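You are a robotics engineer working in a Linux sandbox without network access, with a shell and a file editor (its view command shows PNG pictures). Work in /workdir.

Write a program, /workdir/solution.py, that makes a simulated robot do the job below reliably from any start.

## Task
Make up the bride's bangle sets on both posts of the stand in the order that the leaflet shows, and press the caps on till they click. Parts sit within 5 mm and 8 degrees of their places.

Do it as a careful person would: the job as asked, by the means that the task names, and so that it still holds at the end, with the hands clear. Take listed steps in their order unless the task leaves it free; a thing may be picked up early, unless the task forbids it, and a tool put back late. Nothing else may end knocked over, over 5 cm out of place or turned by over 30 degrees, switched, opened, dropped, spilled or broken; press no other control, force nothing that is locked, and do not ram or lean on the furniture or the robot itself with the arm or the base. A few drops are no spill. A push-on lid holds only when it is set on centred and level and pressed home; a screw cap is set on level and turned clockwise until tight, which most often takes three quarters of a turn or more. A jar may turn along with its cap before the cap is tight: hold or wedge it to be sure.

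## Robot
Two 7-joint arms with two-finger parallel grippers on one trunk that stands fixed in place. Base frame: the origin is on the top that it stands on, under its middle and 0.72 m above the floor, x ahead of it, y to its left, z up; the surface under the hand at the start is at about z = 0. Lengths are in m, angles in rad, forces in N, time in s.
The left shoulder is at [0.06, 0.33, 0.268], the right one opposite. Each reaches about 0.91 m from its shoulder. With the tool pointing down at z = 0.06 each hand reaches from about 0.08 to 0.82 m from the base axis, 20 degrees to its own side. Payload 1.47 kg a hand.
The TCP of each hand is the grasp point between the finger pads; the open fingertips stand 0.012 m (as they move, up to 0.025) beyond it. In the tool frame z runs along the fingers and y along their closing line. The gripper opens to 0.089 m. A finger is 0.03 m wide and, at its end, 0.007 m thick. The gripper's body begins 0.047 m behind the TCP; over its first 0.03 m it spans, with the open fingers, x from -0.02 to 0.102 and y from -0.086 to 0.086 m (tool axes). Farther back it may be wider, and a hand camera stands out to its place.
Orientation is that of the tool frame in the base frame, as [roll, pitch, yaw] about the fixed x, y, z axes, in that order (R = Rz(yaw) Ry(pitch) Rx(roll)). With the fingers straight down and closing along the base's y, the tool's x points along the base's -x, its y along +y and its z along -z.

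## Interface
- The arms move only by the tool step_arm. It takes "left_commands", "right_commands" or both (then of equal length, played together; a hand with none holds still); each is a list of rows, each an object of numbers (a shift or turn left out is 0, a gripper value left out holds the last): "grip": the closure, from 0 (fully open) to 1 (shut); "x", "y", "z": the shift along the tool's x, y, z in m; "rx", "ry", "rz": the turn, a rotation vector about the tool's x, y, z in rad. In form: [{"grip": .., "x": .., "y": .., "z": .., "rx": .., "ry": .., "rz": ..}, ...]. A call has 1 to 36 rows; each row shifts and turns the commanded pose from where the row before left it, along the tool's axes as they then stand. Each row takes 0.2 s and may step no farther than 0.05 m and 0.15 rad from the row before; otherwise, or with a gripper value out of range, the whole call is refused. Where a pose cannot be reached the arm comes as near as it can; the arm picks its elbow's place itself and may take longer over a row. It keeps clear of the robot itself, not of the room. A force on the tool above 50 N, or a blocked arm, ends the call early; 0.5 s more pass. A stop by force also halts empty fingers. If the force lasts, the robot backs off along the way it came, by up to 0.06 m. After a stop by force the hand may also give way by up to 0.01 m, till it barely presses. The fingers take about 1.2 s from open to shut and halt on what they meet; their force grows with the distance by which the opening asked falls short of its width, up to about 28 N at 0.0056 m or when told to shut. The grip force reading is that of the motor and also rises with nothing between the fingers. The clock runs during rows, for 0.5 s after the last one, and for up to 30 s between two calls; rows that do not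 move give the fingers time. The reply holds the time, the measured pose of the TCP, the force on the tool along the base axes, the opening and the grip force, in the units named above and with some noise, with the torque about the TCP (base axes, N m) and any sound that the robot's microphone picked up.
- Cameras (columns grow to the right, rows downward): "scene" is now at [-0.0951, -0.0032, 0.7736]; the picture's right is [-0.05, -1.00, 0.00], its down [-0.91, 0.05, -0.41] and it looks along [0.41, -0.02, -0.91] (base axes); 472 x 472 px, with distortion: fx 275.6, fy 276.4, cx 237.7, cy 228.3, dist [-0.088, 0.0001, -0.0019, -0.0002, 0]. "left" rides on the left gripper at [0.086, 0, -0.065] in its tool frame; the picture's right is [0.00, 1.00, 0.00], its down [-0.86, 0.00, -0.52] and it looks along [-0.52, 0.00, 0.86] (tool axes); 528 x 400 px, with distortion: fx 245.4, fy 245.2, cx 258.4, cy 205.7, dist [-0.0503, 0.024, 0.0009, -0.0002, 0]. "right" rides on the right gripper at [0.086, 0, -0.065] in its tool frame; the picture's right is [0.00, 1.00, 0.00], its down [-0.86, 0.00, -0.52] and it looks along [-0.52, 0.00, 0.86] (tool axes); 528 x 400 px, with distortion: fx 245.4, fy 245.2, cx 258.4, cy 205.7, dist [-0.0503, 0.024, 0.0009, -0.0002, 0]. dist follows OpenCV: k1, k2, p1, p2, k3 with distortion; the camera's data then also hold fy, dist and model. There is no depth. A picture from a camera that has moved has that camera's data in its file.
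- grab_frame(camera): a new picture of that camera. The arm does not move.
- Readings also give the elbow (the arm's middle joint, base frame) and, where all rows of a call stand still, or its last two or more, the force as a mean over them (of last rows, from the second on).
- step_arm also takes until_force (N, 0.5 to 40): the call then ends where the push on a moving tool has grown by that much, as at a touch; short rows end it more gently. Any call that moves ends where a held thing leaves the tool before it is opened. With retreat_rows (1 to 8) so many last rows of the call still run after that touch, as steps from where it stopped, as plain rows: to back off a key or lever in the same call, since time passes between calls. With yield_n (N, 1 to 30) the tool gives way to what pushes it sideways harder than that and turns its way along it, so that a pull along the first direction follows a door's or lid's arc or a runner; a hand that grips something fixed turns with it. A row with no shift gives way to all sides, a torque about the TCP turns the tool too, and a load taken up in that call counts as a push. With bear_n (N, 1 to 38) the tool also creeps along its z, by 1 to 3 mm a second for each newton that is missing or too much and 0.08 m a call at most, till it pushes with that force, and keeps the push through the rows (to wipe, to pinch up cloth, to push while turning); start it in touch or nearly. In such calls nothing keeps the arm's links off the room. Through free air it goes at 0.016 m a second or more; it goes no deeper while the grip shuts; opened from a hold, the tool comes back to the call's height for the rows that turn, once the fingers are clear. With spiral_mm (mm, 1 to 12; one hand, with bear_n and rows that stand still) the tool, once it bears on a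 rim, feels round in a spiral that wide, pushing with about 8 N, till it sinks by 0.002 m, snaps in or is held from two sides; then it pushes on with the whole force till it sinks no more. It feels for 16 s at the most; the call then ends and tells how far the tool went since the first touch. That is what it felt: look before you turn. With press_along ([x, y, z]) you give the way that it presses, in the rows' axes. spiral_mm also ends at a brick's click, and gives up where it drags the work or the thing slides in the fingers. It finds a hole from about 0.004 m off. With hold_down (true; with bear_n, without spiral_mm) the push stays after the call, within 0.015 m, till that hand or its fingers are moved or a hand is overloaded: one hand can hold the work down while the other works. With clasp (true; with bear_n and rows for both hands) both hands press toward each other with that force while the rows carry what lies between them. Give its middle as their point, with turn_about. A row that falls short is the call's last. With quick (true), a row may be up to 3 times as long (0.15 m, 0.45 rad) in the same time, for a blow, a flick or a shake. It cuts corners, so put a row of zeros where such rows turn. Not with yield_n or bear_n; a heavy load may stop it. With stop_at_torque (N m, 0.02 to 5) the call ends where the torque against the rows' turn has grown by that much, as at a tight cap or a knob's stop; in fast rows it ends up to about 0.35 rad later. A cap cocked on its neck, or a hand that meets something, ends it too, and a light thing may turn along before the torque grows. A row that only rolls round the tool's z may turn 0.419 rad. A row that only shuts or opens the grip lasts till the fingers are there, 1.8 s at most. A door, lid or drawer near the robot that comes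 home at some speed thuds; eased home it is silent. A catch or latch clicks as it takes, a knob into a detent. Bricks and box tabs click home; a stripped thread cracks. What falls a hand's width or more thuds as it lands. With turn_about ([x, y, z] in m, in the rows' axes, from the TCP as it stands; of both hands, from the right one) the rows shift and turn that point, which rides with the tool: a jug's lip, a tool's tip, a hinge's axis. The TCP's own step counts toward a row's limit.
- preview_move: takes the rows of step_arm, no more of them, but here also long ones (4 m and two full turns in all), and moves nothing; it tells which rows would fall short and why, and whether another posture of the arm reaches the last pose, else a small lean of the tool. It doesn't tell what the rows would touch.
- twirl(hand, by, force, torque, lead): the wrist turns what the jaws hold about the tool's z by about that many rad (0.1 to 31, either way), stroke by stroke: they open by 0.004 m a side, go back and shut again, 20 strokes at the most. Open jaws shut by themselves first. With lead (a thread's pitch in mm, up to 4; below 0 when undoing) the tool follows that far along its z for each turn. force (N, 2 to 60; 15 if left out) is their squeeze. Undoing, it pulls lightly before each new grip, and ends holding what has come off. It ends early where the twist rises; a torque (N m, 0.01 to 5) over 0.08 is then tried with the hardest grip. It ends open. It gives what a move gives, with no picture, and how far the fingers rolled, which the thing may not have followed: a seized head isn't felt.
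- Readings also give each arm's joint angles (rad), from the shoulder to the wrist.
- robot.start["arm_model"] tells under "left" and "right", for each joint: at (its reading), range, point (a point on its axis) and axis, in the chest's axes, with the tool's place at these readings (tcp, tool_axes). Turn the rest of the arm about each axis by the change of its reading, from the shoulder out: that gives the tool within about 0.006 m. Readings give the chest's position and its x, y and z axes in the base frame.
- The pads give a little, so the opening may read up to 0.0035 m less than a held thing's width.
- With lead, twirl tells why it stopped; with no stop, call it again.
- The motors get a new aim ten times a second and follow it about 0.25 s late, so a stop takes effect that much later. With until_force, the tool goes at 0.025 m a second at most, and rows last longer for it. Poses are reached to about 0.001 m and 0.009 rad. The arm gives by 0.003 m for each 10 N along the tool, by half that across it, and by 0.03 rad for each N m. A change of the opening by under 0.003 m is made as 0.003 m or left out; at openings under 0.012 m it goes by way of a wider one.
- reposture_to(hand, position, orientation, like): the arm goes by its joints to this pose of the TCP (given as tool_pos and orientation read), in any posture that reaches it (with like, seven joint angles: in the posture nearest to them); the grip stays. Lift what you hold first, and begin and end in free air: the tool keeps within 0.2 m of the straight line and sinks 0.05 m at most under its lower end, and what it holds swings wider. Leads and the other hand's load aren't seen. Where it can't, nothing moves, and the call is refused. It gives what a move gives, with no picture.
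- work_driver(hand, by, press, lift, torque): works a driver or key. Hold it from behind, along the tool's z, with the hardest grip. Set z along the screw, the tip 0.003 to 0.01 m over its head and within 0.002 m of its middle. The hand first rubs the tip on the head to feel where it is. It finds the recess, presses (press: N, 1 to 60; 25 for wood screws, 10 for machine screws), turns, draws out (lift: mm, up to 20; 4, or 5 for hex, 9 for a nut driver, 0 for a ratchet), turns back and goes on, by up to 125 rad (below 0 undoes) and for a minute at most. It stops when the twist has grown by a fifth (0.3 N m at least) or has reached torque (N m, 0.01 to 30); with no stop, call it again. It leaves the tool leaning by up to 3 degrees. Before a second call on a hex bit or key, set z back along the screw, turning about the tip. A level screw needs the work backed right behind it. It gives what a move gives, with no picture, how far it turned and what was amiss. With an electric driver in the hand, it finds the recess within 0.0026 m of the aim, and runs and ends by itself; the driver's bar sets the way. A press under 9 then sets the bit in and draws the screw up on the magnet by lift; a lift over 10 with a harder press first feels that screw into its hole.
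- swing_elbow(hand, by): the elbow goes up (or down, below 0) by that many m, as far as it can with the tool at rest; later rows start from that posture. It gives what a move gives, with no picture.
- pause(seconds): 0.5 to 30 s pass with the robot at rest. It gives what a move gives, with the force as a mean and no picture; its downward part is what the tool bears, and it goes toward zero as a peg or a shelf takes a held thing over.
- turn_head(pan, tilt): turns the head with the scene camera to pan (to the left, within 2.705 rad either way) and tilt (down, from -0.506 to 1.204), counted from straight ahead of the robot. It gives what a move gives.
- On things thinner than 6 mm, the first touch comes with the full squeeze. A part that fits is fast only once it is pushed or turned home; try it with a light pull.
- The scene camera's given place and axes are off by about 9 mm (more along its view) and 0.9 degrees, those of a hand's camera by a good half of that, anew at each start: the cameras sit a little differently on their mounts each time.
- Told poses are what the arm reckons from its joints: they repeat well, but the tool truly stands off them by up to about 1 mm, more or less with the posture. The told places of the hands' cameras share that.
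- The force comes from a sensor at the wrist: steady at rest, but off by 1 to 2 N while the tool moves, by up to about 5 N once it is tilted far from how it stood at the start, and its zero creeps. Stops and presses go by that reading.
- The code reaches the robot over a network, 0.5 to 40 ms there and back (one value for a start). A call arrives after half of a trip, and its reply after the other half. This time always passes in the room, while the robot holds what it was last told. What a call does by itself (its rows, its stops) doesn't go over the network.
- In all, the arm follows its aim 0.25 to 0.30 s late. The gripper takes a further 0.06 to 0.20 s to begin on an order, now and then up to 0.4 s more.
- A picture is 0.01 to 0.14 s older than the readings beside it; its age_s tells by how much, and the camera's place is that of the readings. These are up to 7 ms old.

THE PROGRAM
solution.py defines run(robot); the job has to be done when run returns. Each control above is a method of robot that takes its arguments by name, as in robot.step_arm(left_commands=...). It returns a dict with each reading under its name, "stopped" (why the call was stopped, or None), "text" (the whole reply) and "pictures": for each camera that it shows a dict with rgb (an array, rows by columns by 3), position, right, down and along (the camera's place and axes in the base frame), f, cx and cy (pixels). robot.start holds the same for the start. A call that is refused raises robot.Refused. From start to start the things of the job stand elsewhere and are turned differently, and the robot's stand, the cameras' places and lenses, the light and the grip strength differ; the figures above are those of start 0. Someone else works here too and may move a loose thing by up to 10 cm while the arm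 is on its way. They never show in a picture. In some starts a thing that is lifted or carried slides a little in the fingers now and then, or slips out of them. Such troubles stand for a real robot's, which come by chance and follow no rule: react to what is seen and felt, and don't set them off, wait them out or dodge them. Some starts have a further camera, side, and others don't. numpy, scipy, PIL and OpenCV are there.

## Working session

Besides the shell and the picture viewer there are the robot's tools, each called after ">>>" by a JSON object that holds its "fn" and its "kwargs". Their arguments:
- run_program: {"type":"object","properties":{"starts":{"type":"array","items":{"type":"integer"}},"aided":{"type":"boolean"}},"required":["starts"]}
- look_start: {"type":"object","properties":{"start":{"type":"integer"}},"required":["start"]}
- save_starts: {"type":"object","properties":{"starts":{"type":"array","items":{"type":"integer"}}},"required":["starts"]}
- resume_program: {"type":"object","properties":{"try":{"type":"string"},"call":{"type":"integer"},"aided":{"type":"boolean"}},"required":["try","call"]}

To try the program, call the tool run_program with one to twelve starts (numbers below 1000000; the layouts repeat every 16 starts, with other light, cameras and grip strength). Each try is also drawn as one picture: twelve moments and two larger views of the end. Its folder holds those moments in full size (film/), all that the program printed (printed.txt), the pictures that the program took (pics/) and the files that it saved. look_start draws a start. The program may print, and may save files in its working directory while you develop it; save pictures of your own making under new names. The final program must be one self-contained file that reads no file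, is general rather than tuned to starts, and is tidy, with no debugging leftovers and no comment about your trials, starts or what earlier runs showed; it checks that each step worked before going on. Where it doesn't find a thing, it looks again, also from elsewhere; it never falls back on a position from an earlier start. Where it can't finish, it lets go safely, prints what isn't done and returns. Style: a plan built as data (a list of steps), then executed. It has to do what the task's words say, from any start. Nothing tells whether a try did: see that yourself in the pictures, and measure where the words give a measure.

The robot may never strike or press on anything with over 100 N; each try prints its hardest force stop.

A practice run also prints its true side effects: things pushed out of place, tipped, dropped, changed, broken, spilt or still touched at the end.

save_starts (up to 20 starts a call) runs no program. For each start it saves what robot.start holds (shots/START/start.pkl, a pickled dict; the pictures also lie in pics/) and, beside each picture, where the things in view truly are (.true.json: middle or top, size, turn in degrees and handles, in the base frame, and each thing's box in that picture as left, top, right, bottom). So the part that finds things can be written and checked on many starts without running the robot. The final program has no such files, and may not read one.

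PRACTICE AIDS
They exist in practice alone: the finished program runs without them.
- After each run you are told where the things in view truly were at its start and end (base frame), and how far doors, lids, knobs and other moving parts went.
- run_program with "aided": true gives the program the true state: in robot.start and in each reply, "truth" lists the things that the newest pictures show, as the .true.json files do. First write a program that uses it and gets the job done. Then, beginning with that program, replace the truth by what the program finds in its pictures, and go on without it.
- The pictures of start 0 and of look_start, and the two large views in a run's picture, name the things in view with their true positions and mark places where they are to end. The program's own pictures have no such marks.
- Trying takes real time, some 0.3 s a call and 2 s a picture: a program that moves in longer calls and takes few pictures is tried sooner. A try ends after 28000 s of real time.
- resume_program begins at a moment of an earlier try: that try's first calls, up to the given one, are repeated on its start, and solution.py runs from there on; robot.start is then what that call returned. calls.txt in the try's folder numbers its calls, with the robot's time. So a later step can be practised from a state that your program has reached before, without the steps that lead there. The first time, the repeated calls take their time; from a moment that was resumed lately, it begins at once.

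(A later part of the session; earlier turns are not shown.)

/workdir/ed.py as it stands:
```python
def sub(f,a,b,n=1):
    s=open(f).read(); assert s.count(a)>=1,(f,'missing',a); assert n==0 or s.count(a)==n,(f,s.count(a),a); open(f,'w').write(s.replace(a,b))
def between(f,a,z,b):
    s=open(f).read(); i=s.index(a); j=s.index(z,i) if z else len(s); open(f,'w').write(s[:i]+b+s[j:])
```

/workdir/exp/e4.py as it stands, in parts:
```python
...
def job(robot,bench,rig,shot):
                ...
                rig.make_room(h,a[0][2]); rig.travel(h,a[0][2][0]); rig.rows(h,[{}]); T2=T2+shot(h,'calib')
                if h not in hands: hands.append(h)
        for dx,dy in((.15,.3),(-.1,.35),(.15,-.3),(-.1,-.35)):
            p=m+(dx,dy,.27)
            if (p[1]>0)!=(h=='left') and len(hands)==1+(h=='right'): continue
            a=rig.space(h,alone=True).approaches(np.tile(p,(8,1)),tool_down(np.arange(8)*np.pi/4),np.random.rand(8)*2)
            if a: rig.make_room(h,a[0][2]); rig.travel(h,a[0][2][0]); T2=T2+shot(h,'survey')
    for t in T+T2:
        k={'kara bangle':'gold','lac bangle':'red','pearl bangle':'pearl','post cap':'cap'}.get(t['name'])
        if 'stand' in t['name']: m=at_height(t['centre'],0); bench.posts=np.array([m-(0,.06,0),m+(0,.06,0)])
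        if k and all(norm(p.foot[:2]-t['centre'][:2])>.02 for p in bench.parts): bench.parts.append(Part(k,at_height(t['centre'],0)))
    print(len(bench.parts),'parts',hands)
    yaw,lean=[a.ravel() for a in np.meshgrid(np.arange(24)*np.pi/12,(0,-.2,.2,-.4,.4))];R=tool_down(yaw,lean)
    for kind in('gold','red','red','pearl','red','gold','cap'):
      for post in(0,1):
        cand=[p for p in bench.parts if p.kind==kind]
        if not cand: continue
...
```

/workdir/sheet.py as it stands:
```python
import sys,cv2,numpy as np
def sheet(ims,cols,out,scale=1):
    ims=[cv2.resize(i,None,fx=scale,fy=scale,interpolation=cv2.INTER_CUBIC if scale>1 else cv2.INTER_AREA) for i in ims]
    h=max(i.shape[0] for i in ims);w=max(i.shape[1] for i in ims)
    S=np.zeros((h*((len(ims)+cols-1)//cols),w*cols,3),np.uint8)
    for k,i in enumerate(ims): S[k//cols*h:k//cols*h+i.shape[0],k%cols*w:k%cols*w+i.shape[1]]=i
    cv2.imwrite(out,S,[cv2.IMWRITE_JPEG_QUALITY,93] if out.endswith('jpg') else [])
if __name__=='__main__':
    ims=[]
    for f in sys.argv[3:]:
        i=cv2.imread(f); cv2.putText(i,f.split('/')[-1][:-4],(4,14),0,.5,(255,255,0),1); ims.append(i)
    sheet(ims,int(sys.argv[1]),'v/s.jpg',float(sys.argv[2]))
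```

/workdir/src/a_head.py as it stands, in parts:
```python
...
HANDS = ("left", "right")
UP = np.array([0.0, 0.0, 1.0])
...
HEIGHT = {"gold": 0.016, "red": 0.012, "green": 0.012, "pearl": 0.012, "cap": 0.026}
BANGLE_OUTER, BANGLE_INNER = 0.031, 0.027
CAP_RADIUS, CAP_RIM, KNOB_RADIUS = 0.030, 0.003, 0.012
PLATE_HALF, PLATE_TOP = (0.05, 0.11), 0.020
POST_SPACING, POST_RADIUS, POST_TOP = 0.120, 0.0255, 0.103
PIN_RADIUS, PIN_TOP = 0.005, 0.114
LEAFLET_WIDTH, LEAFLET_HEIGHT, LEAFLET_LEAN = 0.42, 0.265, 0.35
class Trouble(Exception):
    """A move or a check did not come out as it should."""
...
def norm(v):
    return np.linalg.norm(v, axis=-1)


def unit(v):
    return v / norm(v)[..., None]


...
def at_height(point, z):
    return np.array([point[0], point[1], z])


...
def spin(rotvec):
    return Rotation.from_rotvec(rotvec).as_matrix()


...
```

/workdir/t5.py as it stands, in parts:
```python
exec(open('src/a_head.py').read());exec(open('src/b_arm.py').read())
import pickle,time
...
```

```bash
cd /workdir && nproc && free -g && cat > ds.py <<'E'
import pickle,glob,numpy as np,cv2
from sheet import sheet
def load(runs=None):
    D={}
    for f in sorted(glob.glob('runs/00[57]_*/shots.pkl')):
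        D[f.split('/')[1]]=pickle.load(open(f,'rb'))
    return D
def bgr(s): return np.ascontiguousarray(s['pic']['rgb'][:,:,::-1])
E
python3 -c "
from ds import *
import collections
D=load()
for k,v in D.items(): print(k,collections.Counter(s['tag'] for s in v))
s=D['007_start23'][3]; print({k:v for k,v in s['pic'].items() if k!='rgb'}); print(s['truth'][:3]); print(s['state'])
ims=[bgr([s for s in v if s['tag']=='leaflet'][0]) for v in D.values()]
sheet(ims,3,'v/s.jpg')
"; cat shots/0/pics/000_scene.true.json | head -c 1500
```

```text
2
               total        used        free      shared  buff/cache   available
Mem:               3           0           3           0           0           3
Swap:              0           0           0
005_start15 Counter({'hover': 7, 'survey': 6, 'calib': 5, 'trouble': 5, 'post': 3, 'after': 3, 'leaflet': 1})
005_start2 Counter({'hover': 12, 'post': 12, 'after': 12, 'calib': 10, 'survey': 4, 'trouble': 2, 'leaflet': 1})
007_start18 Counter({'hover': 12, 'post': 12, 'after': 12, 'calib': 10, 'survey': 4, 'trouble': 2, 'leaflet': 1})
007_start23 Counter({'hover': 14, 'post': 14, 'after': 14, 'calib': 5, 'survey': 4, 'leaflet': 1})
007_start25 Counter({'hover': 14, 'post': 12, 'after': 12, 'survey': 6, 'calib': 5, 'trouble': 2, 'leaflet': 1})
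007_start30 Counter({'hover': 13, 'post': 12, 'after': 12, 'calib': 10, 'survey': 4, 'trouble': 2, 'leaflet': 1})
007_start31 Counter({'hover': 11, 'post': 7, 'after': 7, 'trouble': 7, 'survey': 6, 'calib': 5, 'leaflet': 1})
{'position': array([ 0.2703, -0.702 ,  0.2436]), 'right': array([-9.985e-01,  5.550e-02, -7.000e-04]), 'down': array([0.0472, 0.8552, 0.5161]), 'along': array([ 0.0292,  0.5153, -0.8565]), 'f': 245.4, 'cx': 258.4, 'cy': 205.7, 'fy': 245.2, 'dist': array([-0.0503,  0.024 ,  0.0009, -0.0002,  0.    ]), 'model': 'radial', 'age_s': 0.029}
[{'name': 'kara bangle', 'centre': [0.13, -0.632, 0.008], 'size': [0.062, 0.062, 0.016], 'yaw': -48.0, 'tilt': 0, 'foot_top_z': [0.0, 0.016]}, {'name': 'kara bangle', 'centre': [0.265, -0.862, 0.008], 'size': [0.062, 0.062, 0.016], 'yaw': -53.0, 'tilt': 0, 'foot_top_z': [0.0, 0.016]}, {'name': 'lac bangle', 'centre': [0.213, -0.983, 0.006], 'size': [0.062, 0.062, 0.012], 'yaw': -49.0, 'tilt': 0, 'foot_top_z': [0.0, 0.012]}]
{'stopped': None, 'time_s': 18.8, 'left_tool_pos': [0.4201, 0.3301, 0.3801], 'left_orientation': [-3.142, 0.0, -0.002], 'left_force': [-0.2, 0.0, -0.3], 'left_mean force': [-0.2, 0.03, -0.29], 'left_wrist_torque': [-0.01, -0.03, 0.01], 'left_grip_width': 0.0888, 'left_finger_force': 0.0, 'left_joint angles': [0.351, -0.4, -0.269, 1.979, -0.103, 1.548, 0.103], 'left_elbow': [0.0011, 0.3659, 0.5579], 'right_tool_pos': [0.2749, -0.6148, 0.1794], 'right_orientation': [-3.14, 0.0, -1.627], 'right_force': [-0.1, 0.0, 0.1], 'right_mean force': [-0.17, 0.07, 0.04], 'right_wrist_torque': [0.0, -0.01, 0.0], 'right_grip_width': 0.0888, 'right_finger_force': 0.2, 'right_joint angles': [-0.956, -0.323, 0.03, 2.515, 0.012, 0.949, 0.691], 'right_elbow': [0.036, -0.2939, 0.563], "right joints allow a turn about the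 tool's z of": [3.142, -4.538], 'chest position': [-0.0, 0.0001, 0.2681], 'chest axes': [[1.0, 0.0, 0.0], [0.0, 1.0, 0.0], [0.0, 0.0, 1.0]], 'head pan, tilt': [-0.775, 0.97]}
{"time_s": 0.0, "things": [{"name": "kara bangle", "centre": [0.043, 0.159, 0.008], "size": [0.062, 0.062, 0.016], "yaw": 143.0, "tilt": 0, "foot_top_z": [0.0, 0.016], "box": [166, 292, 189, 315]}, {"name": "kara bangle", "centre": [0.267, -0.313, 0.008], "size": [0.062, 0.062, 0.016], "yaw": 85.0, "tilt": 0, "foot_top_z": [0.0, 0.016], "box": [322, 213, 343, 234]}, {"name": "lac bangle", "centre": [0.539, -0.297, 0.006], "size": [0.062, 0.062, 0.012], "yaw": 116.0, "tilt": 0, "foot_top_z": [0.0, 0.012], "box": [304, 147, 322, 163]}, {"name": "lac bangle", "centre": [0.351, 0.209, 0.006], "size": [0.062, 0.062, 0.012], "yaw": -177.0, "tilt": 0, "foot_top_z": [0.0, 0.012], "box": [157, 198, 177, 215]}, {"name": "lac bangle", "centre": [0.426, -0.279, 0.006], "size": [0.062, 0.062, 0.012], "yaw": -123.0, "tilt": 0, "foot_top_z": [0.0, 0.012], "box": [303, 173, 323, 190]}, {"name": "lac bangle", "centre": [0.413, 0.088, 0.006], "size": [0.062, 0.062, 0.012], "yaw": 87.0, "tilt": 0, "foot_top_z": [0.0, 0.012], "box": [194, 180, 214, 198]}, {"name": "pearl bangle", "centre": [0.17, -0.204, 0.006], "size": [0.062, 0.062, 0.012], "yaw": 115.0, "tilt": 0, "foot_top_z": [0.0, 0.012], "box": [292, 244, 313, 265]}, {"name": "pearl bangle", "centre": [0.17, 0.173, 0.006], "size": [0.062, 0.062, 0.012], "yaw": 134.0, "tilt": 0, "foot_top_z": [0.0, 0.012], "box": [164, 250, 186, 271]}, {"name": "lac bangle", "centre": [0.339, 0.428, 0.006], "size": [0.062, 0.062, 0.012], "yaw": 96.0, "tilt
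```

View /workdir/v/s.jpg

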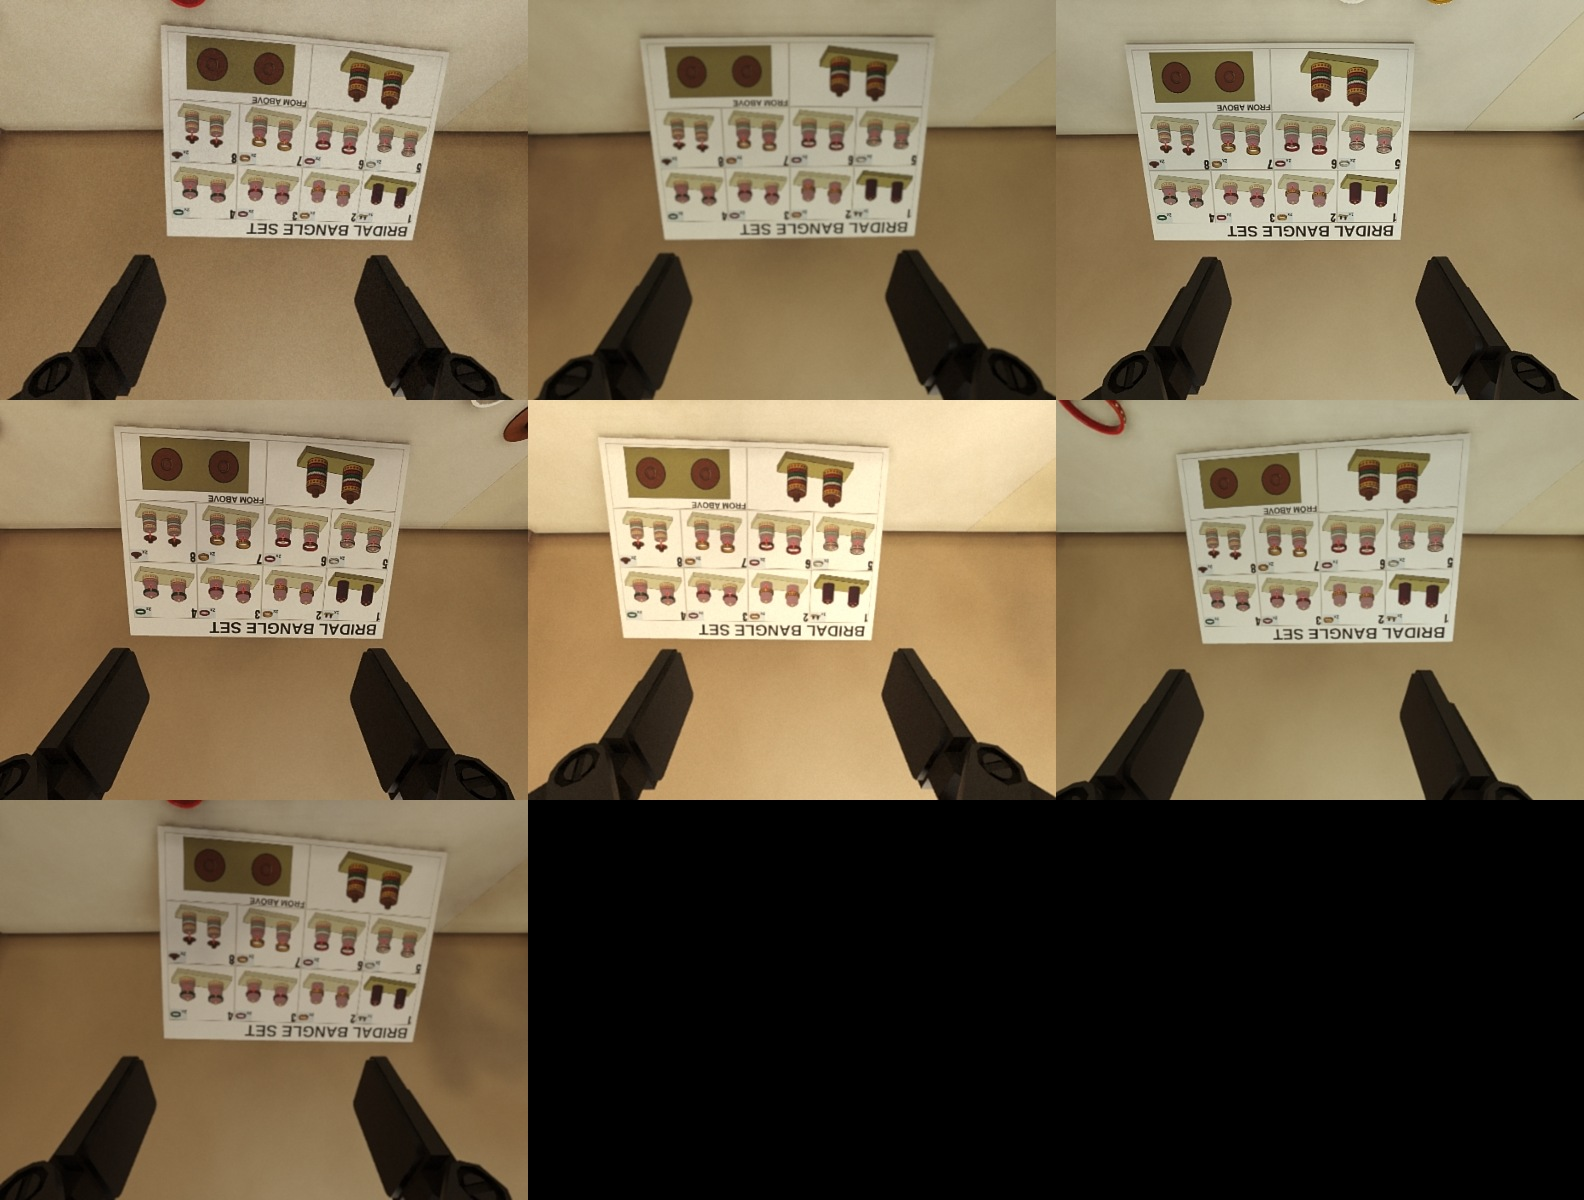

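```bash
cd /workdir && python3 -c "
from ds import *
D=load()
v=D['007_start23'];w=D['007_start25'];u=D['005_start2']
g=lambda v,t,i:bgr([s for s in v if s['tag']==t][i])
ims=[g(v,'calib',0),g(w,'calib',1),g(u,'calib',4),g(v,'post',0),g(w,'post',6),g(v,'post',12),g(v,'after',0),g(w,'after',7),g(v,'after',12)]
sheet(ims,3,'v/s.jpg')
"
```

```text
(no output)
```

View /workdir/v/s.jpg

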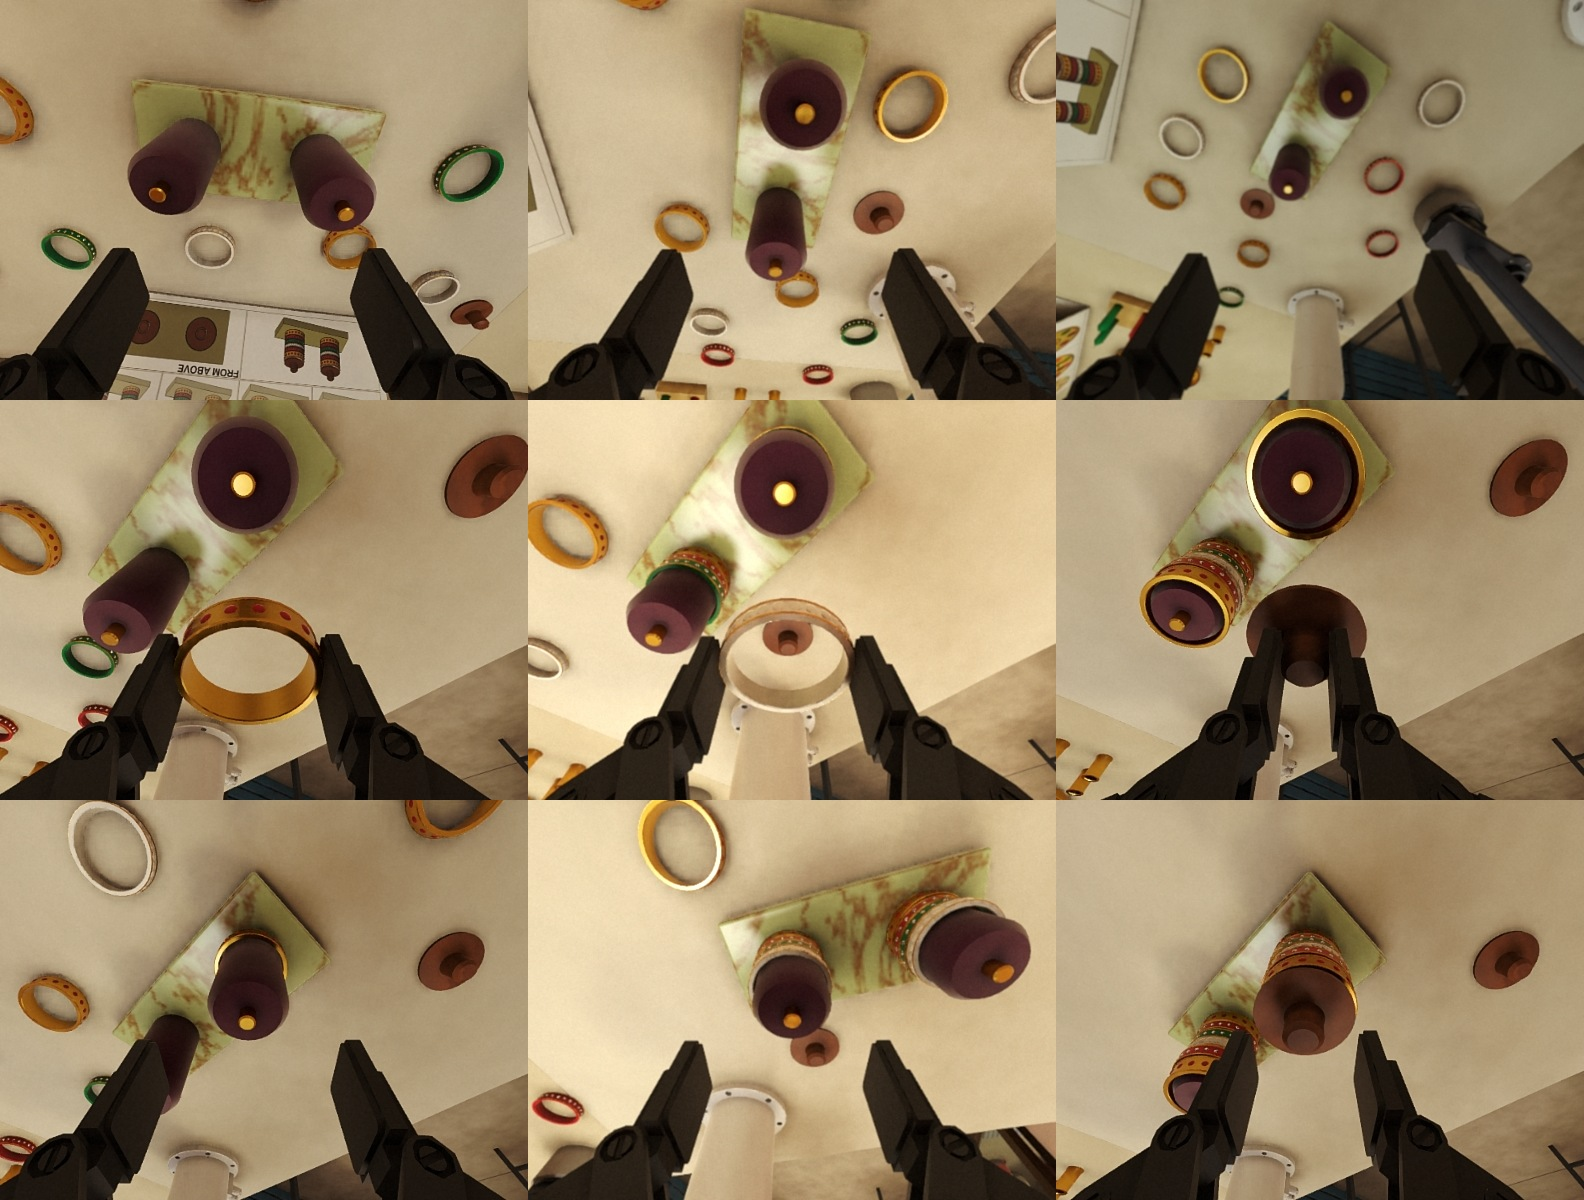

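```bash
cd /workdir && cat > src/c_see.py <<'E'
# ---------------------------------------------------------------- pictures

class View:
    """One picture with its camera. mount corrects the camera's place: a shift and a turn in its own axes."""

    def __init__(self, picture, mount=np.zeros(6)):
        self.rgb = np.asarray(picture["rgb"], np.float32)
        self.focal = np.array([picture["f"], picture.get("fy", picture["f"])])
        self.centre = np.array([picture["cx"], picture["cy"]])
        self.lens = picture.get("dist", np.zeros(5))
        axes = np.transpose([picture["right"], picture["down"], picture["along"]])
        self.told = np.array(picture["position"]), Rotation.from_matrix(axes).as_matrix()
        self.edge_fields = {}
        self.remount(mount)

    def remount(self, mount):
        position, axes = self.told
        self.eye, self.axes = position + axes @ mount[:3], axes @ spin(mount[3:])
        return self

    def project(self, points):
        """Pixels of points; those out of the lens's field land far outside the picture."""
        local = (points - self.eye) @ self.axes
        depth = np.maximum(local[..., 2], 1e-3)
        x, y = np.clip(local[..., 0] / depth, -9, 9), np.clip(local[..., 1] / depth, -9, 9)
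        k1, k2, p1, p2, k3 = self.lens
        r2 = np.minimum(x * x + y * y, 2.5)
        scale = 1 + r2 * (k1 + r2 * (k2 + r2 * k3)) + 2 * (p1 * y + p2 * x)
        return np.stack([x * scale + p2 * r2, y * scale + p1 * r2], -1) * self.focal + self.centre

    def frames(self, points, border=3):
        pixels = self.project(points)
        return ((pixels > border) & (pixels < np.array(self.rgb.shape[1::-1]) - 1 - border)).all(-1)

    def colours(self, points):
        return read_pixels(self.rgb, self.project(points))

    def edge_match(self, points, tangents, blur):
        """How well the picture's edges run through the points along the tangents, from -1 to 1."""
        if blur not in self.edge_fields:
            self.edge_fields[blur] = edge_field(self.rgb, blur)
        pixels = self.project(points)
        dx, dy = np.moveaxis(self.project(points + 1e-3 * tangents) - pixels, -1, 0)
        edges = read_pixels(self.edge_fields[blur], pixels)
        return (edges[..., 0] * (dy * dy - dx * dx) - edges[..., 1] * 2 * dx * dy) / (dx * dx + dy * dy + 1e-9)


def read_pixels(image, pixels):
    flat = pixels.reshape(-1, 2).astype(np.float32)
    rows = np.resize(flat, (len(flat) // 1024 + 1, 1024, 2))
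    values = cv2.remap(image, rows, None, cv2.INTER_LINEAR).reshape(-1, image.shape[2])
    return values[:len(flat)].reshape(pixels.shape[:-1] + image.shape[2:])


def tones(rgb):
    """Lightness, redness and yellowness on a log scale, where light and colour cast only add a constant."""
    r, g, b = np.moveaxis(np.log(rgb + 8), -1, 0)
    return np.stack([(r + g + b) / 3, r - g, g - b], -1)


def edge_field(rgb, blur, faint=0.06):
    """Edges as the cosine and sine of twice their normal's angle, scaled from 0 (none) to 1 (strong)."""
    smooth = cv2.GaussianBlur(rgb, (0, 0), blur)
    gx, gy = (cv2.Scharr(smooth, -1, 1 - i, i, scale=1 / 32) for i in (0, 1))
    xx, xy, yy = (gx * gx).mean(2), (gx * gy).mean(2), (gy * gy).mean(2)
    strength = np.sqrt(xx + yy) + 1e-6
    floor = faint * (cv2.GaussianBlur(rgb.mean(2), (0, 0), 6) + 30) / np.hypot(blur, 1)
    return np.dstack([xx - yy, 2 * xy]).astype(np.float32) / (strength * (strength + floor))[..., None].astype(np.float32)


def grid(*axes):
    return np.stack(np.meshgrid(*axes, indexing="ij"), -1)


def climb(score, start, spans, steps, rounds=5, tries=3):
    """The best place within the spans round start: a grid search, then ever finer steps from its peaks."""
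    steps = np.array(steps, float)
    places = start + grid(*(step * np.arange(-round(span / step), round(span / step) + 1)
                            for span, step in zip(spans, steps)))
    flat = places.reshape(-1, len(steps))
    scores = np.concatenate([score(flat[i:i + 1000], True) for i in range(0, len(flat), 1000)])
    peaks = np.flatnonzero(scores == ndimage.maximum_filter(scores.reshape(places.shape[:-1]), 3).ravel())
    around = grid(*[(0, -1, 1)] * len(steps)).reshape(-1, len(steps)) * steps
    best = flat[peaks[np.argsort(-scores[peaks])[:tries]]]
    for turn in range(1, rounds + 1):
        near = best[:, None] + around * 0.6 ** turn
        scores = score(near.reshape(-1, len(steps)), False).reshape(near.shape[:2])
        best = near[np.arange(len(best)), scores.argmax(1)]
    return best[scores.max(1).argmax()], scores.max()


# ---------------------------------------------------------------- round things

OUTER, INNER, WHOLE = 1, -1, 0      # where a rim shows: on the wall that faces out or in, or all round


def rims(kind):
    """The circular edges of a thing as (radius, height above its foot, where it shows)."""
    if kind == "post":
        return ((PIN_RADIUS, PIN_TOP, WHOLE), (PIN_RADIUS, POST_TOP, OUTER),
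                (CROWN_RADIUS, POST_TOP, WHOLE), (POST_RADIUS, POST_SHOULDER, WHOLE))
    if kind == "cap":
        return (CAP_RADIUS, CAP_RIM, INNER), (CAP_RADIUS, 0, OUTER), (KNOB_RADIUS, HEIGHT[kind], INNER)
    return ((BANGLE_OUTER, HEIGHT[kind], WHOLE), (BANGLE_INNER, HEIGHT[kind], WHOLE),
            (BANGLE_OUTER, 0, OUTER), (BANGLE_INNER, 0, INNER))


def spokes(axis, count=48):
    """Directions all round an axis that stands roughly upright."""
    angles = np.arange(count)[:, None] * 2 * np.pi / count
    across = unit(np.cross((0.0, 1.0, 0.0), axis))[..., None, :]
    return np.cos(angles) * across + np.sin(angles) * np.cross(axis[..., None, :], across)


def rim_match(view, kind, feet, axes, blur, hidden=None):
    """How well the picture's edges fit a round thing, for a batch of its poses."""
    out = spokes(axes)
    tangents = np.cross(axes[..., None, :], out)
    total = count = 0
    for radius, height, side in rims(kind):
        points = (feet + height * axes)[:, None] + radius * out
        facing = (unit(view.eye - points) * out).sum(-1)
        weight = np.clip(0.5 + 10 * side * facing, 0, 1) if side else np.ones_like(facing)
        if hidden:
            weight = weight * ~hidden(radius * out)
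        total, count = total + (weight * view.edge_match(points, tangents, blur)).sum(1), count + weight.sum(1)
    return total / count


def fit_upright(view, kind, foot, span):
    """Where a round thing stands near foot, at that height, and how well it fits there."""
    def score(places, coarse):
        return rim_match(view, kind, np.insert(places, 2, foot[2], 1), UP, 1.2 if coarse else 0.7)

    step = 1.6 * norm(foot + UP * rims(kind)[0][1] - view.eye) / view.focal[0]
    place, match = climb(score, foot[:2], (span, span), (step, step))
    return at_height(place, foot[2]), match


E
python3 - <<'E'
from ed import *
sub('src/a_head.py','POST_SPACING, POST_RADIUS, POST_TOP = 0.120, 0.0255, 0.103','POST_SPACING, POST_RADIUS, POST_SHOULDER, CROWN_RADIUS, POST_TOP = 0.120, 0.0255, 0.095, 0.021, 0.103')
E
cat >> ds.py <<'E'
def lib(g):
    exec(compile(''.join(open(f).read() for f in sorted(glob.glob('src/*.py'))),'sol','exec'),g)
STAND={0:-.015,1:-.015,2:-.015,3:-.015,13:-.015,4:-.115,5:-.115,6:-.115,8:-.115,12:-.115,10:.085,11:.085,14:.085,7:-.615,9:-.515,15:-.465}
def stand(n): l=n%16; return np.array([.225 if l==15 else .275,STAND[l],0])
def num(k): return int(k.split('start')[1])
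np.set_printoptions(precision=2,suppress=True,linewidth=170)
def crop(g,view,kind,foot,axis=None,size=260,text='',pad=1.5,draw=True):
    axis=g['UP'] if axis is None else axis
    out=g['spokes'](axis,40); P=[]
    for r,h,side in g['rims'](kind):
        p=foot+h*axis+r*out; f=((view.eye-p)*out).sum(-1)*side>=0; P.append(view.project(p[f]))
    P=np.vstack(P); c=(P.min(0)+P.max(0))/2; w=(P.max(0)-P.min(0)).max()*pad; z=size/w
    M=np.array([[z,0,size/2-c[0]*z],[0,z,size/2-c[1]*z]])
    im=cv2.warpAffine(view.rgb[:,:,::-1].astype(np.uint8),M,(size,size),flags=cv2.INTER_CUBIC)
    if draw:
      for p in P: cv2.circle(im,tuple(np.round((M[:,:2]@p+M[:,2])*16).astype(int).tolist()),12,(255,255,0),-1,cv2.LINE_AA,4)
    cv2.putText(im,text,(2,12),0,.42,(0,0,0),3);cv2.putText(im,text,(2,12),0,.42,(255,255,255),1); return im
E
cat > u1.py <<'E'
from ds import *
lib(globals()); import time
D=load(); ims=[]
for k,v in D.items():
    m=stand(num(k))
    for s in [s for s in v if s['tag']=='calib'][:2]+[s for s in v if s['tag']=='post'][:1]:
        V=View(s['pic'])
        for j,dy in enumerate((-.06,.06)):
            if s['tag']=='post' and s['post']!=j: continue
            t=time.time();p,sc=fit_upright(V,'post',m+(0,dy,0),.015); ims.append(crop(globals(),V,'post',p,size=220,text='%.2f %.2fs'%(sc,time.time()-t),pad=1.3))
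sheet(ims,7,'v/s.jpg')
E
python3 u1.py
```

```text
(no output)
```

View /workdir/v/s.jpg

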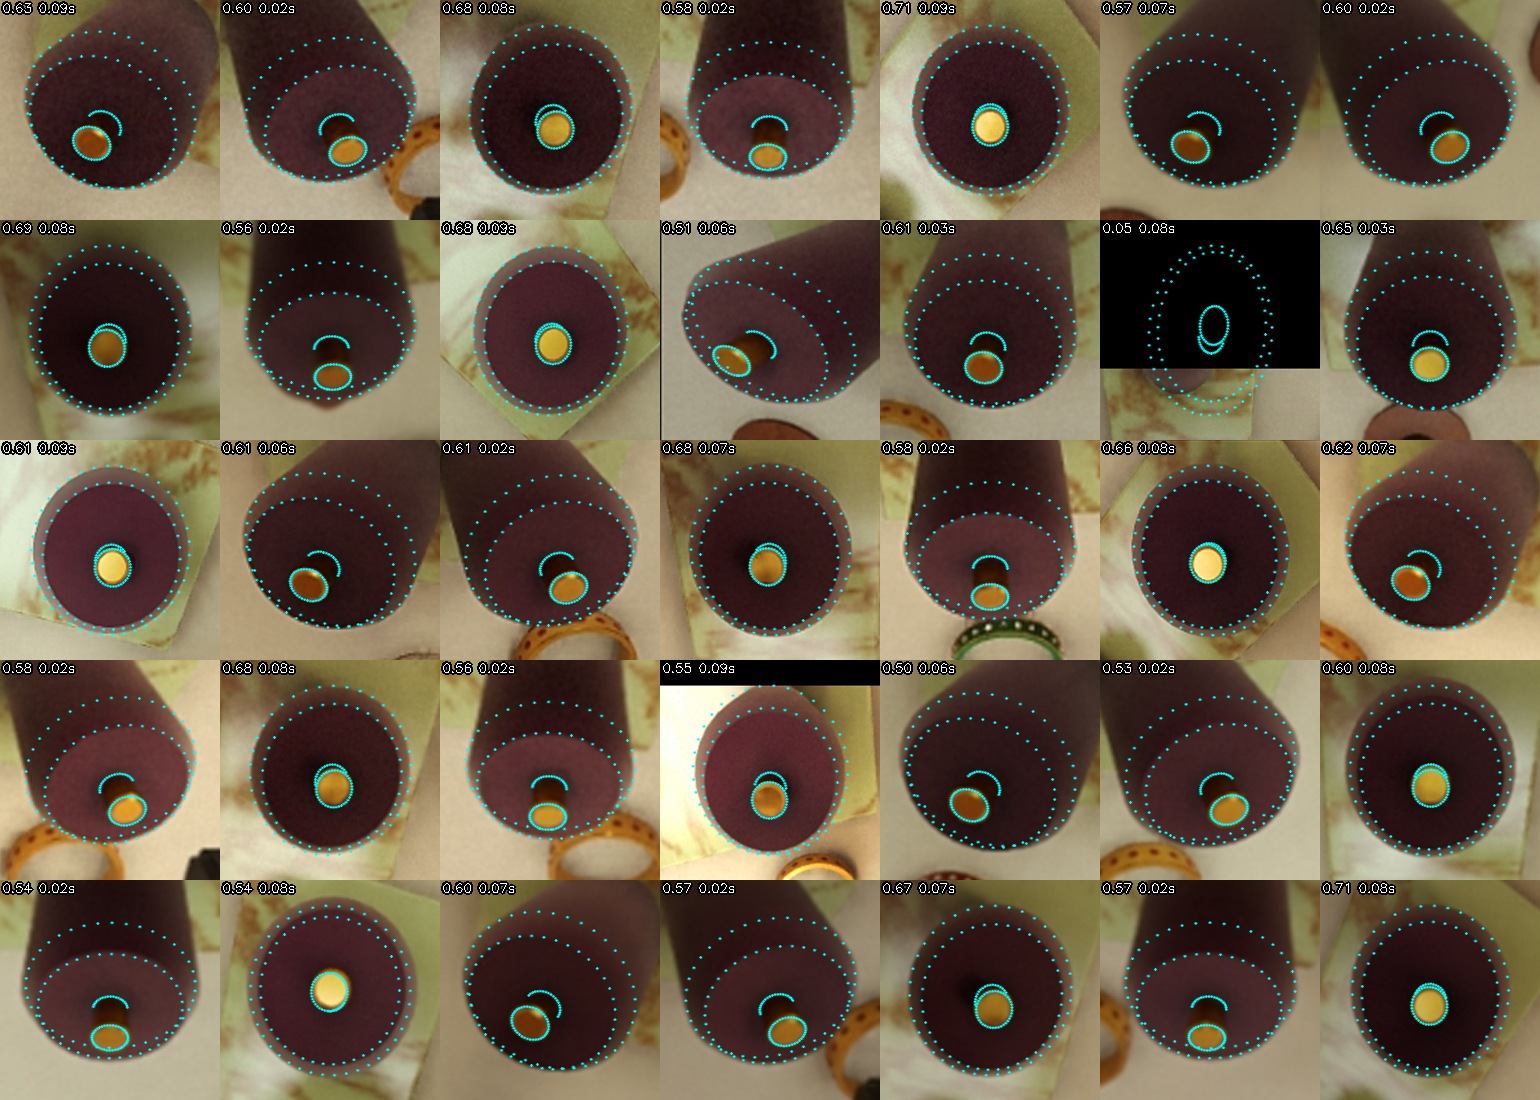

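```bash
cd /workdir && cat >> src/c_see.py <<'E'
def calibrate(views, posts):
    """The mount of a hand camera and the places of the posts, from views of the stand from all round."""
    mount = np.zeros(6)
    for span in (0.02, 0.003):
        sightings = []
        for view in views:
            for post, guess in enumerate(posts):
                foot, match = fit_upright(view.remount(mount), "post", guess, span)
                if match > GOOD_MATCH:
                    sightings.append((view, post, view.project(foot + UP * PIN_TOP)))
        if len(sightings) < 7:
            raise Trouble("the posts were not seen from enough sides")

        def errors(x):
            pins = np.insert(x[6:].reshape(2, 2), 2, PIN_TOP, 1)
            off = [view.remount(x[:6]).project(pins[post]) - pixel for view, post, pixel in sightings]
            spacing = (norm(pins[1] - pins[0]) - POST_SPACING) / 0.0005
            return np.concatenate(off + [x[:3] / 0.008, x[3:6] / 0.012, [spacing]])

        x = least_squares(errors, np.append(mount, posts[:, :2]), loss="soft_l1", x_scale=0.001).x
        mount, posts = x[:6], np.insert(x[6:].reshape(2, 2), 2, 0, 1)
    return mount, posts


E
python3 - <<'E'
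from ed import *
sub('src/c_see.py','OUTER, INNER, WHOLE = 1','GOOD_MATCH = 0.35\nOUTER, INNER, WHOLE = 1')
E
cat > u2.py <<'E'
from ds import *
lib(globals()); import time
D=load(); M={}
for k,v in D.items():
    m=stand(num(k)); P=np.array([m-(0,.06,0),m+(0,.06,0)])
    for h in HANDS:
        V=[View(s['pic']) for s in v if s['tag']=='calib' and s['hand']==h]
        if not V: continue
        t=time.time();mt,ps=calibrate(V,P+(.004,-.003,0)); M[k,h]=mt,ps
        e=np.array([fit_upright(x.remount(mt),'post',p,.003)[0]-p for x in V for p in ps])
        print(k,h,mt[:3]*1e3,np.degrees(mt[3:]),((ps-P)[:,:2]*1e3).ravel(),'rms %.2f'%(norm(e).mean()*1e3),'%.1fs'%(time.time()-t))
pickle.dump(M,open('mounts.pkl','wb'))
# mean edge match over (radius,height)
def rzmap(items,rs,zs):
    S=0;N=0; out=spokes(UP);tan=np.cross(UP,out)
    for V,f in items:
        G=grid(rs,zs); pts=f+G[...,1,None,None]*UP+G[...,0,None,None]*out
        S=S+V.edge_match(pts,tan,.6).mean(-1);N+=1
    return S/N
def show(items,rs,zs,name):
    S=rzmap(items,rs,zs); pk=np.argwhere((S==ndimage.maximum_filter(S,5))&(S>.22)); print(name,len(items),[(round(rs[i]*1e3,1),round(zs[j]*1e3,1),round(float(S[i,j]),2)) for i,j in pk])
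items={k:[] for k in('post','kara','lac','pearl','cap')}
for k,v in D.items():
    for s in v:
        V=View(s['pic'],M[k,s['hand']][0]) if s['tag']=='calib' else None
        if s['tag']=='calib':
            for p in M[k,s['hand']][1]: items['post'].append((V,fit_upright(V,'post',p,.003)[0]))
            V.edge_fields={}
show(items['post'],np.arange(.003,.028,.0001),np.arange(.085,.12,.0005),'post'); items['post']=[]
for nm,kind in(('kara bangle','gold'),('lac bangle','red'),('pearl bangle','pearl'),('post cap','cap')):
  it=[]
  for k,v in D.items():
    for s in v:
        if s['tag'] in('calib','hover') and len(it)<70:
            V=View(s['pic'],M[k,s['hand']][0])
            for t in s['truth']:
                f=at_height(t['centre'],0)
                if t['name']==nm and t['foot_top_z'][0]<.002 and norm(f-V.eye)<.29 and V.frames(f,40):
                    p,sc=fit_upright(V,kind,f,.002)
                    if sc>.25: it.append((V,p))
            V.edge_fields={}
  show(it,np.arange(.006,.034,.0002),np.arange(-.003,.03,.0005),nm)
E
python3 u2.py
```

```text
005_start15 right [-0.39  2.3  -4.53] [-0.71 -0.02 -0.  ] [-0.55  0.15 -0.33  0.03] rms 0.44 0.8s
005_start2 left [-1.88  2.23 -1.  ] [-0.6   0.37  0.23] [ 0.89 -0.34 -0.18 -0.44] rms 0.42 0.7s
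005_start2 right [-8.06  3.67 -4.48] [-0.37  0.05  0.1 ] [-0.11  0.1   0.44 -0.  ] rms 0.32 0.7s
007_start18 left [ 0.69  0.08 -1.01] [-0.22  0.19  0.1 ] [ 0.07 -2.96  0.07 -3.1 ] rms 0.74 0.7s
007_start18 right [-3.63  1.06 -7.  ] [-0.43 -0.08 -0.  ] [-0.54 -3.21 -0.8  -3.36] rms 0.50 0.7s
007_start23 right [4.55 6.39 2.6 ] [-0.77  0.04 -0.03] [-0.39  1.17 -0.02  1.1 ] rms 0.37 0.7s
007_start25 right [ 0.02  4.58 -4.81] [-0.59  0.05  0.03] [ 0.13 -0.02 -0.08 -0.14] rms 0.33 0.7s
007_start30 left [-0.07  0.12  4.32] [-0.4   0.19  0.11] [-0.36  0.01 -0.06 -0.08] rms 0.40 0.7s
007_start30 right [ 6.38 -2.27  0.07] [-0.34  0.   -0.06] [-0.19  0.13  0.1   0.04] rms 0.39 0.7s
007_start31 right [ 1.9   3.43 -0.08] [-0.08  0.12  0.04] [-0.5   0.31 -0.3   0.22] rms 0.44 0.7s
post 100 [(np.float64(5.1), np.float64(103.0), 0.3), (np.float64(5.2), np.float64(113.5), 0.78), (np.float64(21.5), np.float64(103.5), 0.6), (np.float64(25.7), np.float64(97.5), 0.51)]
kara bangle 36 [(np.float64(23.8), np.float64(-1.0), 0.44), (np.float64(26.2), np.float64(5.5), 0.5), (np.float64(27.8), np.float64(0.5), 0.52), (np.float64(27.8), np.float64(16.5), 0.68), (np.float64(30.0), np.float64(-3.0), 0.52), (np.float64(30.2), np.float64(11.5), 0.58), (np.float64(31.0), np.float64(16.0), 0.67), (np.float64(32.2), np.float64(5.0), 0.53)]
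lac bangle 47 [(np.float64(22.4), np.float64(9.5), 0.4), (np.float64(24.2), np.float64(-1.5), 0.45), (np.float64(26.4), np.float64(3.5), 0.6), (np.float64(27.6), np.float64(12.0), 0.67), (np.float64(28.6), np.float64(15.5), 0.64), (np.float64(30.0), np.float64(-3.0), 0.55), (np.float64(30.6), np.float64(12.5), 0.67), (np.float64(32.4), np.float64(4.0), 0.59)]
pearl bangle 26 [(np.float64(24.4), np.float64(-1.0), 0.45), (np.float64(26.6), np.float64(3.0), 0.46), (np.float64(27.4), np.float64(12.0), 0.75), (np.float64(28.0), np.float64(-0.5), 0.45), (np.float64(28.8), np.float64(16.0), 0.58), (np.float64(29.4), np.float64(8.0), 0.65), (np.float64(30.8), np.float64(12.5), 0.68), (np.float64(32.2), np.float64(2.0), 0.5)]
post cap 23 [(np.float64(8.0), np.float64(26.5), 0.51), (np.float64(10.4), np.float64(21.5), 0.4), (np.float64(11.2), np.float64(24.0), 0.39), (np.float64(12.4), np.float64(7.5), 0.4), (np.float64(30.8), np.float64(3.0), 0.73)]
```

```bash
cd /workdir && python3 - <<'E'
from ed import *
sub('src/a_head.py','0.120, 0.0255, 0.095, 0.021, 0.103','0.120, 0.026, 0.097, 0.0215, 0.103')
sub('src/a_head.py','BANGLE_OUTER, BANGLE_INNER = 0.031, 0.027','BANGLE_OUTER, BANGLE_INNER = 0.031, 0.0275')
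sub('src/a_head.py','CAP_RADIUS, CAP_RIM, KNOB_RADIUS = 0.030, 0.003, 0.012','CAP_RADIUS, CAP_RIM, KNOB_RADIUS, KNOB_CROWN = 0.0305, 0.003, 0.0112, 0.008')
sub('src/a_head.py','PIN_RADIUS, PIN_TOP = 0.005, 0.114','PIN_RADIUS, PIN_TOP = 0.0051, 0.114')
sub('src/c_see.py','return (CAP_RADIUS, CAP_RIM, INNER), (CAP_RADIUS, 0, OUTER), (KNOB_RADIUS, HEIGHT[kind], INNER)','return (CAP_RADIUS, CAP_RIM, INNER), (CAP_RADIUS, CAP_RIM / 2, OUTER), (KNOB_CROWN, HEIGHT[kind], INNER)')
E
python3 u2.py | sed 's/np.float64//g'; python3 -c "
from ds import *
D=load()
for k,v in D.items(): print(k,{tuple(t['centre'])+(t['yaw'],) for s in v for t in s['truth'] if 'stand' in t['name']})
"; python3 - <<'E'
from ds import *
ims=[]
for s in range(16):
    d=pickle.load(open(f'shots/{s}/start.pkl','rb')); print(s,list(d['pictures']),end='; '); ims.append(cv2.resize(d['pictures']['scene']['rgb'][:,:,::-1],(380,380)))
sheet(ims,4,'v/s.jpg')
E
```

```text
005_start15 right [-0.36  2.23 -4.65] [-0.74 -0.03 -0.01] [-0.56  0.18 -0.32  0.04] rms 0.49 0.7s
005_start2 left [-1.9   2.33 -1.18] [-0.59  0.37  0.23] [ 0.96 -0.35 -0.21 -0.45] rms 0.45 0.7s
005_start2 right [-7.98  3.57 -4.56] [-0.39  0.02  0.08] [-0.1   0.08  0.46 -0.04] rms 0.32 0.7s
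007_start18 left [ 0.71  0.21 -0.93] [-0.2   0.19  0.1 ] [ 0.1  -2.93  0.13 -3.08] rms 0.78 0.7s
007_start18 right [-3.52  1.19 -7.04] [-0.4  -0.1  -0.02] [-0.53 -3.14 -0.79 -3.32] rms 0.50 0.6s
007_start23 right [4.42 6.35 2.53] [-0.76  0.08 -0.  ] [-0.36  1.12  0.01  1.04] rms 0.37 0.7s
007_start25 right [ 0.04  4.55 -4.94] [-0.59  0.05  0.02] [ 0.17 -0.04 -0.08 -0.17] rms 0.41 0.7s
007_start30 left [-0.1   0.16  4.22] [-0.38  0.19  0.11] [-0.35  0.03 -0.04 -0.06] rms 0.44 0.7s
007_start30 right [ 6.39 -2.27 -0.04] [-0.33  0.   -0.06] [-0.12  0.09  0.14 -0.02] rms 0.36 0.7s
007_start31 right [ 1.8   3.44 -0.24] [-0.07  0.14  0.06] [-0.47  0.29 -0.31  0.19] rms 0.44 0.7s
post 100 [((5.1), (103.0), 0.31), ((5.2), (113.5), 0.78), ((21.6), (103.5), 0.6), ((25.8), (97.5), 0.51)]
kara bangle 35 [((23.8), (-1.0), 0.44), ((26.2), (5.5), 0.5), ((27.6), (16.0), 0.68), ((27.8), (0.5), 0.52), ((28.6), (20.5), 0.6), ((30.0), (-3.0), 0.52), ((30.2), (11.0), 0.58), ((31.0), (16.0), 0.67), ((32.2), (5.0), 0.53)]
lac bangle 46 [((22.4), (9.5), 0.4), ((24.2), (-1.5), 0.45), ((26.4), (3.5), 0.6), ((27.6), (12.0), 0.67), ((28.6), (15.5), 0.64), ((30.0), (-3.0), 0.55), ((30.6), (12.5), 0.67), ((32.6), (4.5), 0.59)]
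pearl bangle 26 [((24.4), (-1.0), 0.44), ((26.6), (3.0), 0.46), ((27.6), (11.5), 0.75), ((28.4), (-1.5), 0.45), ((28.8), (16.0), 0.59), ((29.4), (8.0), 0.64), ((30.8), (12.0), 0.67), ((32.4), (2.0), 0.5)]
post cap 23 [((8.0), (26.0), 0.54), ((10.6), (21.0), 0.4), ((11.2), (23.5), 0.41), ((12.6), (7.5), 0.41), ((19.2), (28.0), 0.22), ((21.4), (23.5), 0.22), ((30.8), (2.5), 0.75)]
005_start15 {(0.225, -0.466, 0.057, -90.0), (0.225, -0.465, 0.057, -90.0)}
005_start2 {(0.275, -0.015, 0.057, -90.0)}
007_start18 {(0.277, -0.015, 0.057, -91.0), (0.275, -0.015, 0.057, -90.0), (0.275, -0.016, 0.057, -90.0)}
007_start23 {(0.275, -0.615, 0.057, -90.0), (0.275, -0.616, 0.057, -90.0)}
007_start25 {(0.275, -0.515, 0.057, -90.0), (0.275, -0.516, 0.057, -90.0)}
007_start30 {(0.275, 0.084, 0.057, -90.0), (0.275, 0.085, 0.057, -90.0)}
007_start31 {(0.225, -0.465, 0.057, -90.0)}
0 ['scene', 'right', 'left']; 1 ['scene', 'right', 'left', 'side']; 2 ['scene', 'right', 'left', 'side']; 3 ['scene', 'right', 'left']; 4 ['scene', 'right', 'left', 'side']; 5 ['scene', 'right', 'left', 'side']; 6 ['scene', 'right', 'left', 'side']; 7 ['scene', 'right', 'left', 'side']; 8 ['scene', 'right', 'left', 'side']; 9 ['scene', 'right', 'left', 'side']; 10 ['scene', 'right', 'left', 'side']; 11 ['scene', 'right', 'left']; 12 ['scene', 'right', 'left']; 13 ['scene', 'right', 'left']; 14 ['scene', 'right', 'left', 'side']; 15 ['scene', 'right', 'left']; 
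```

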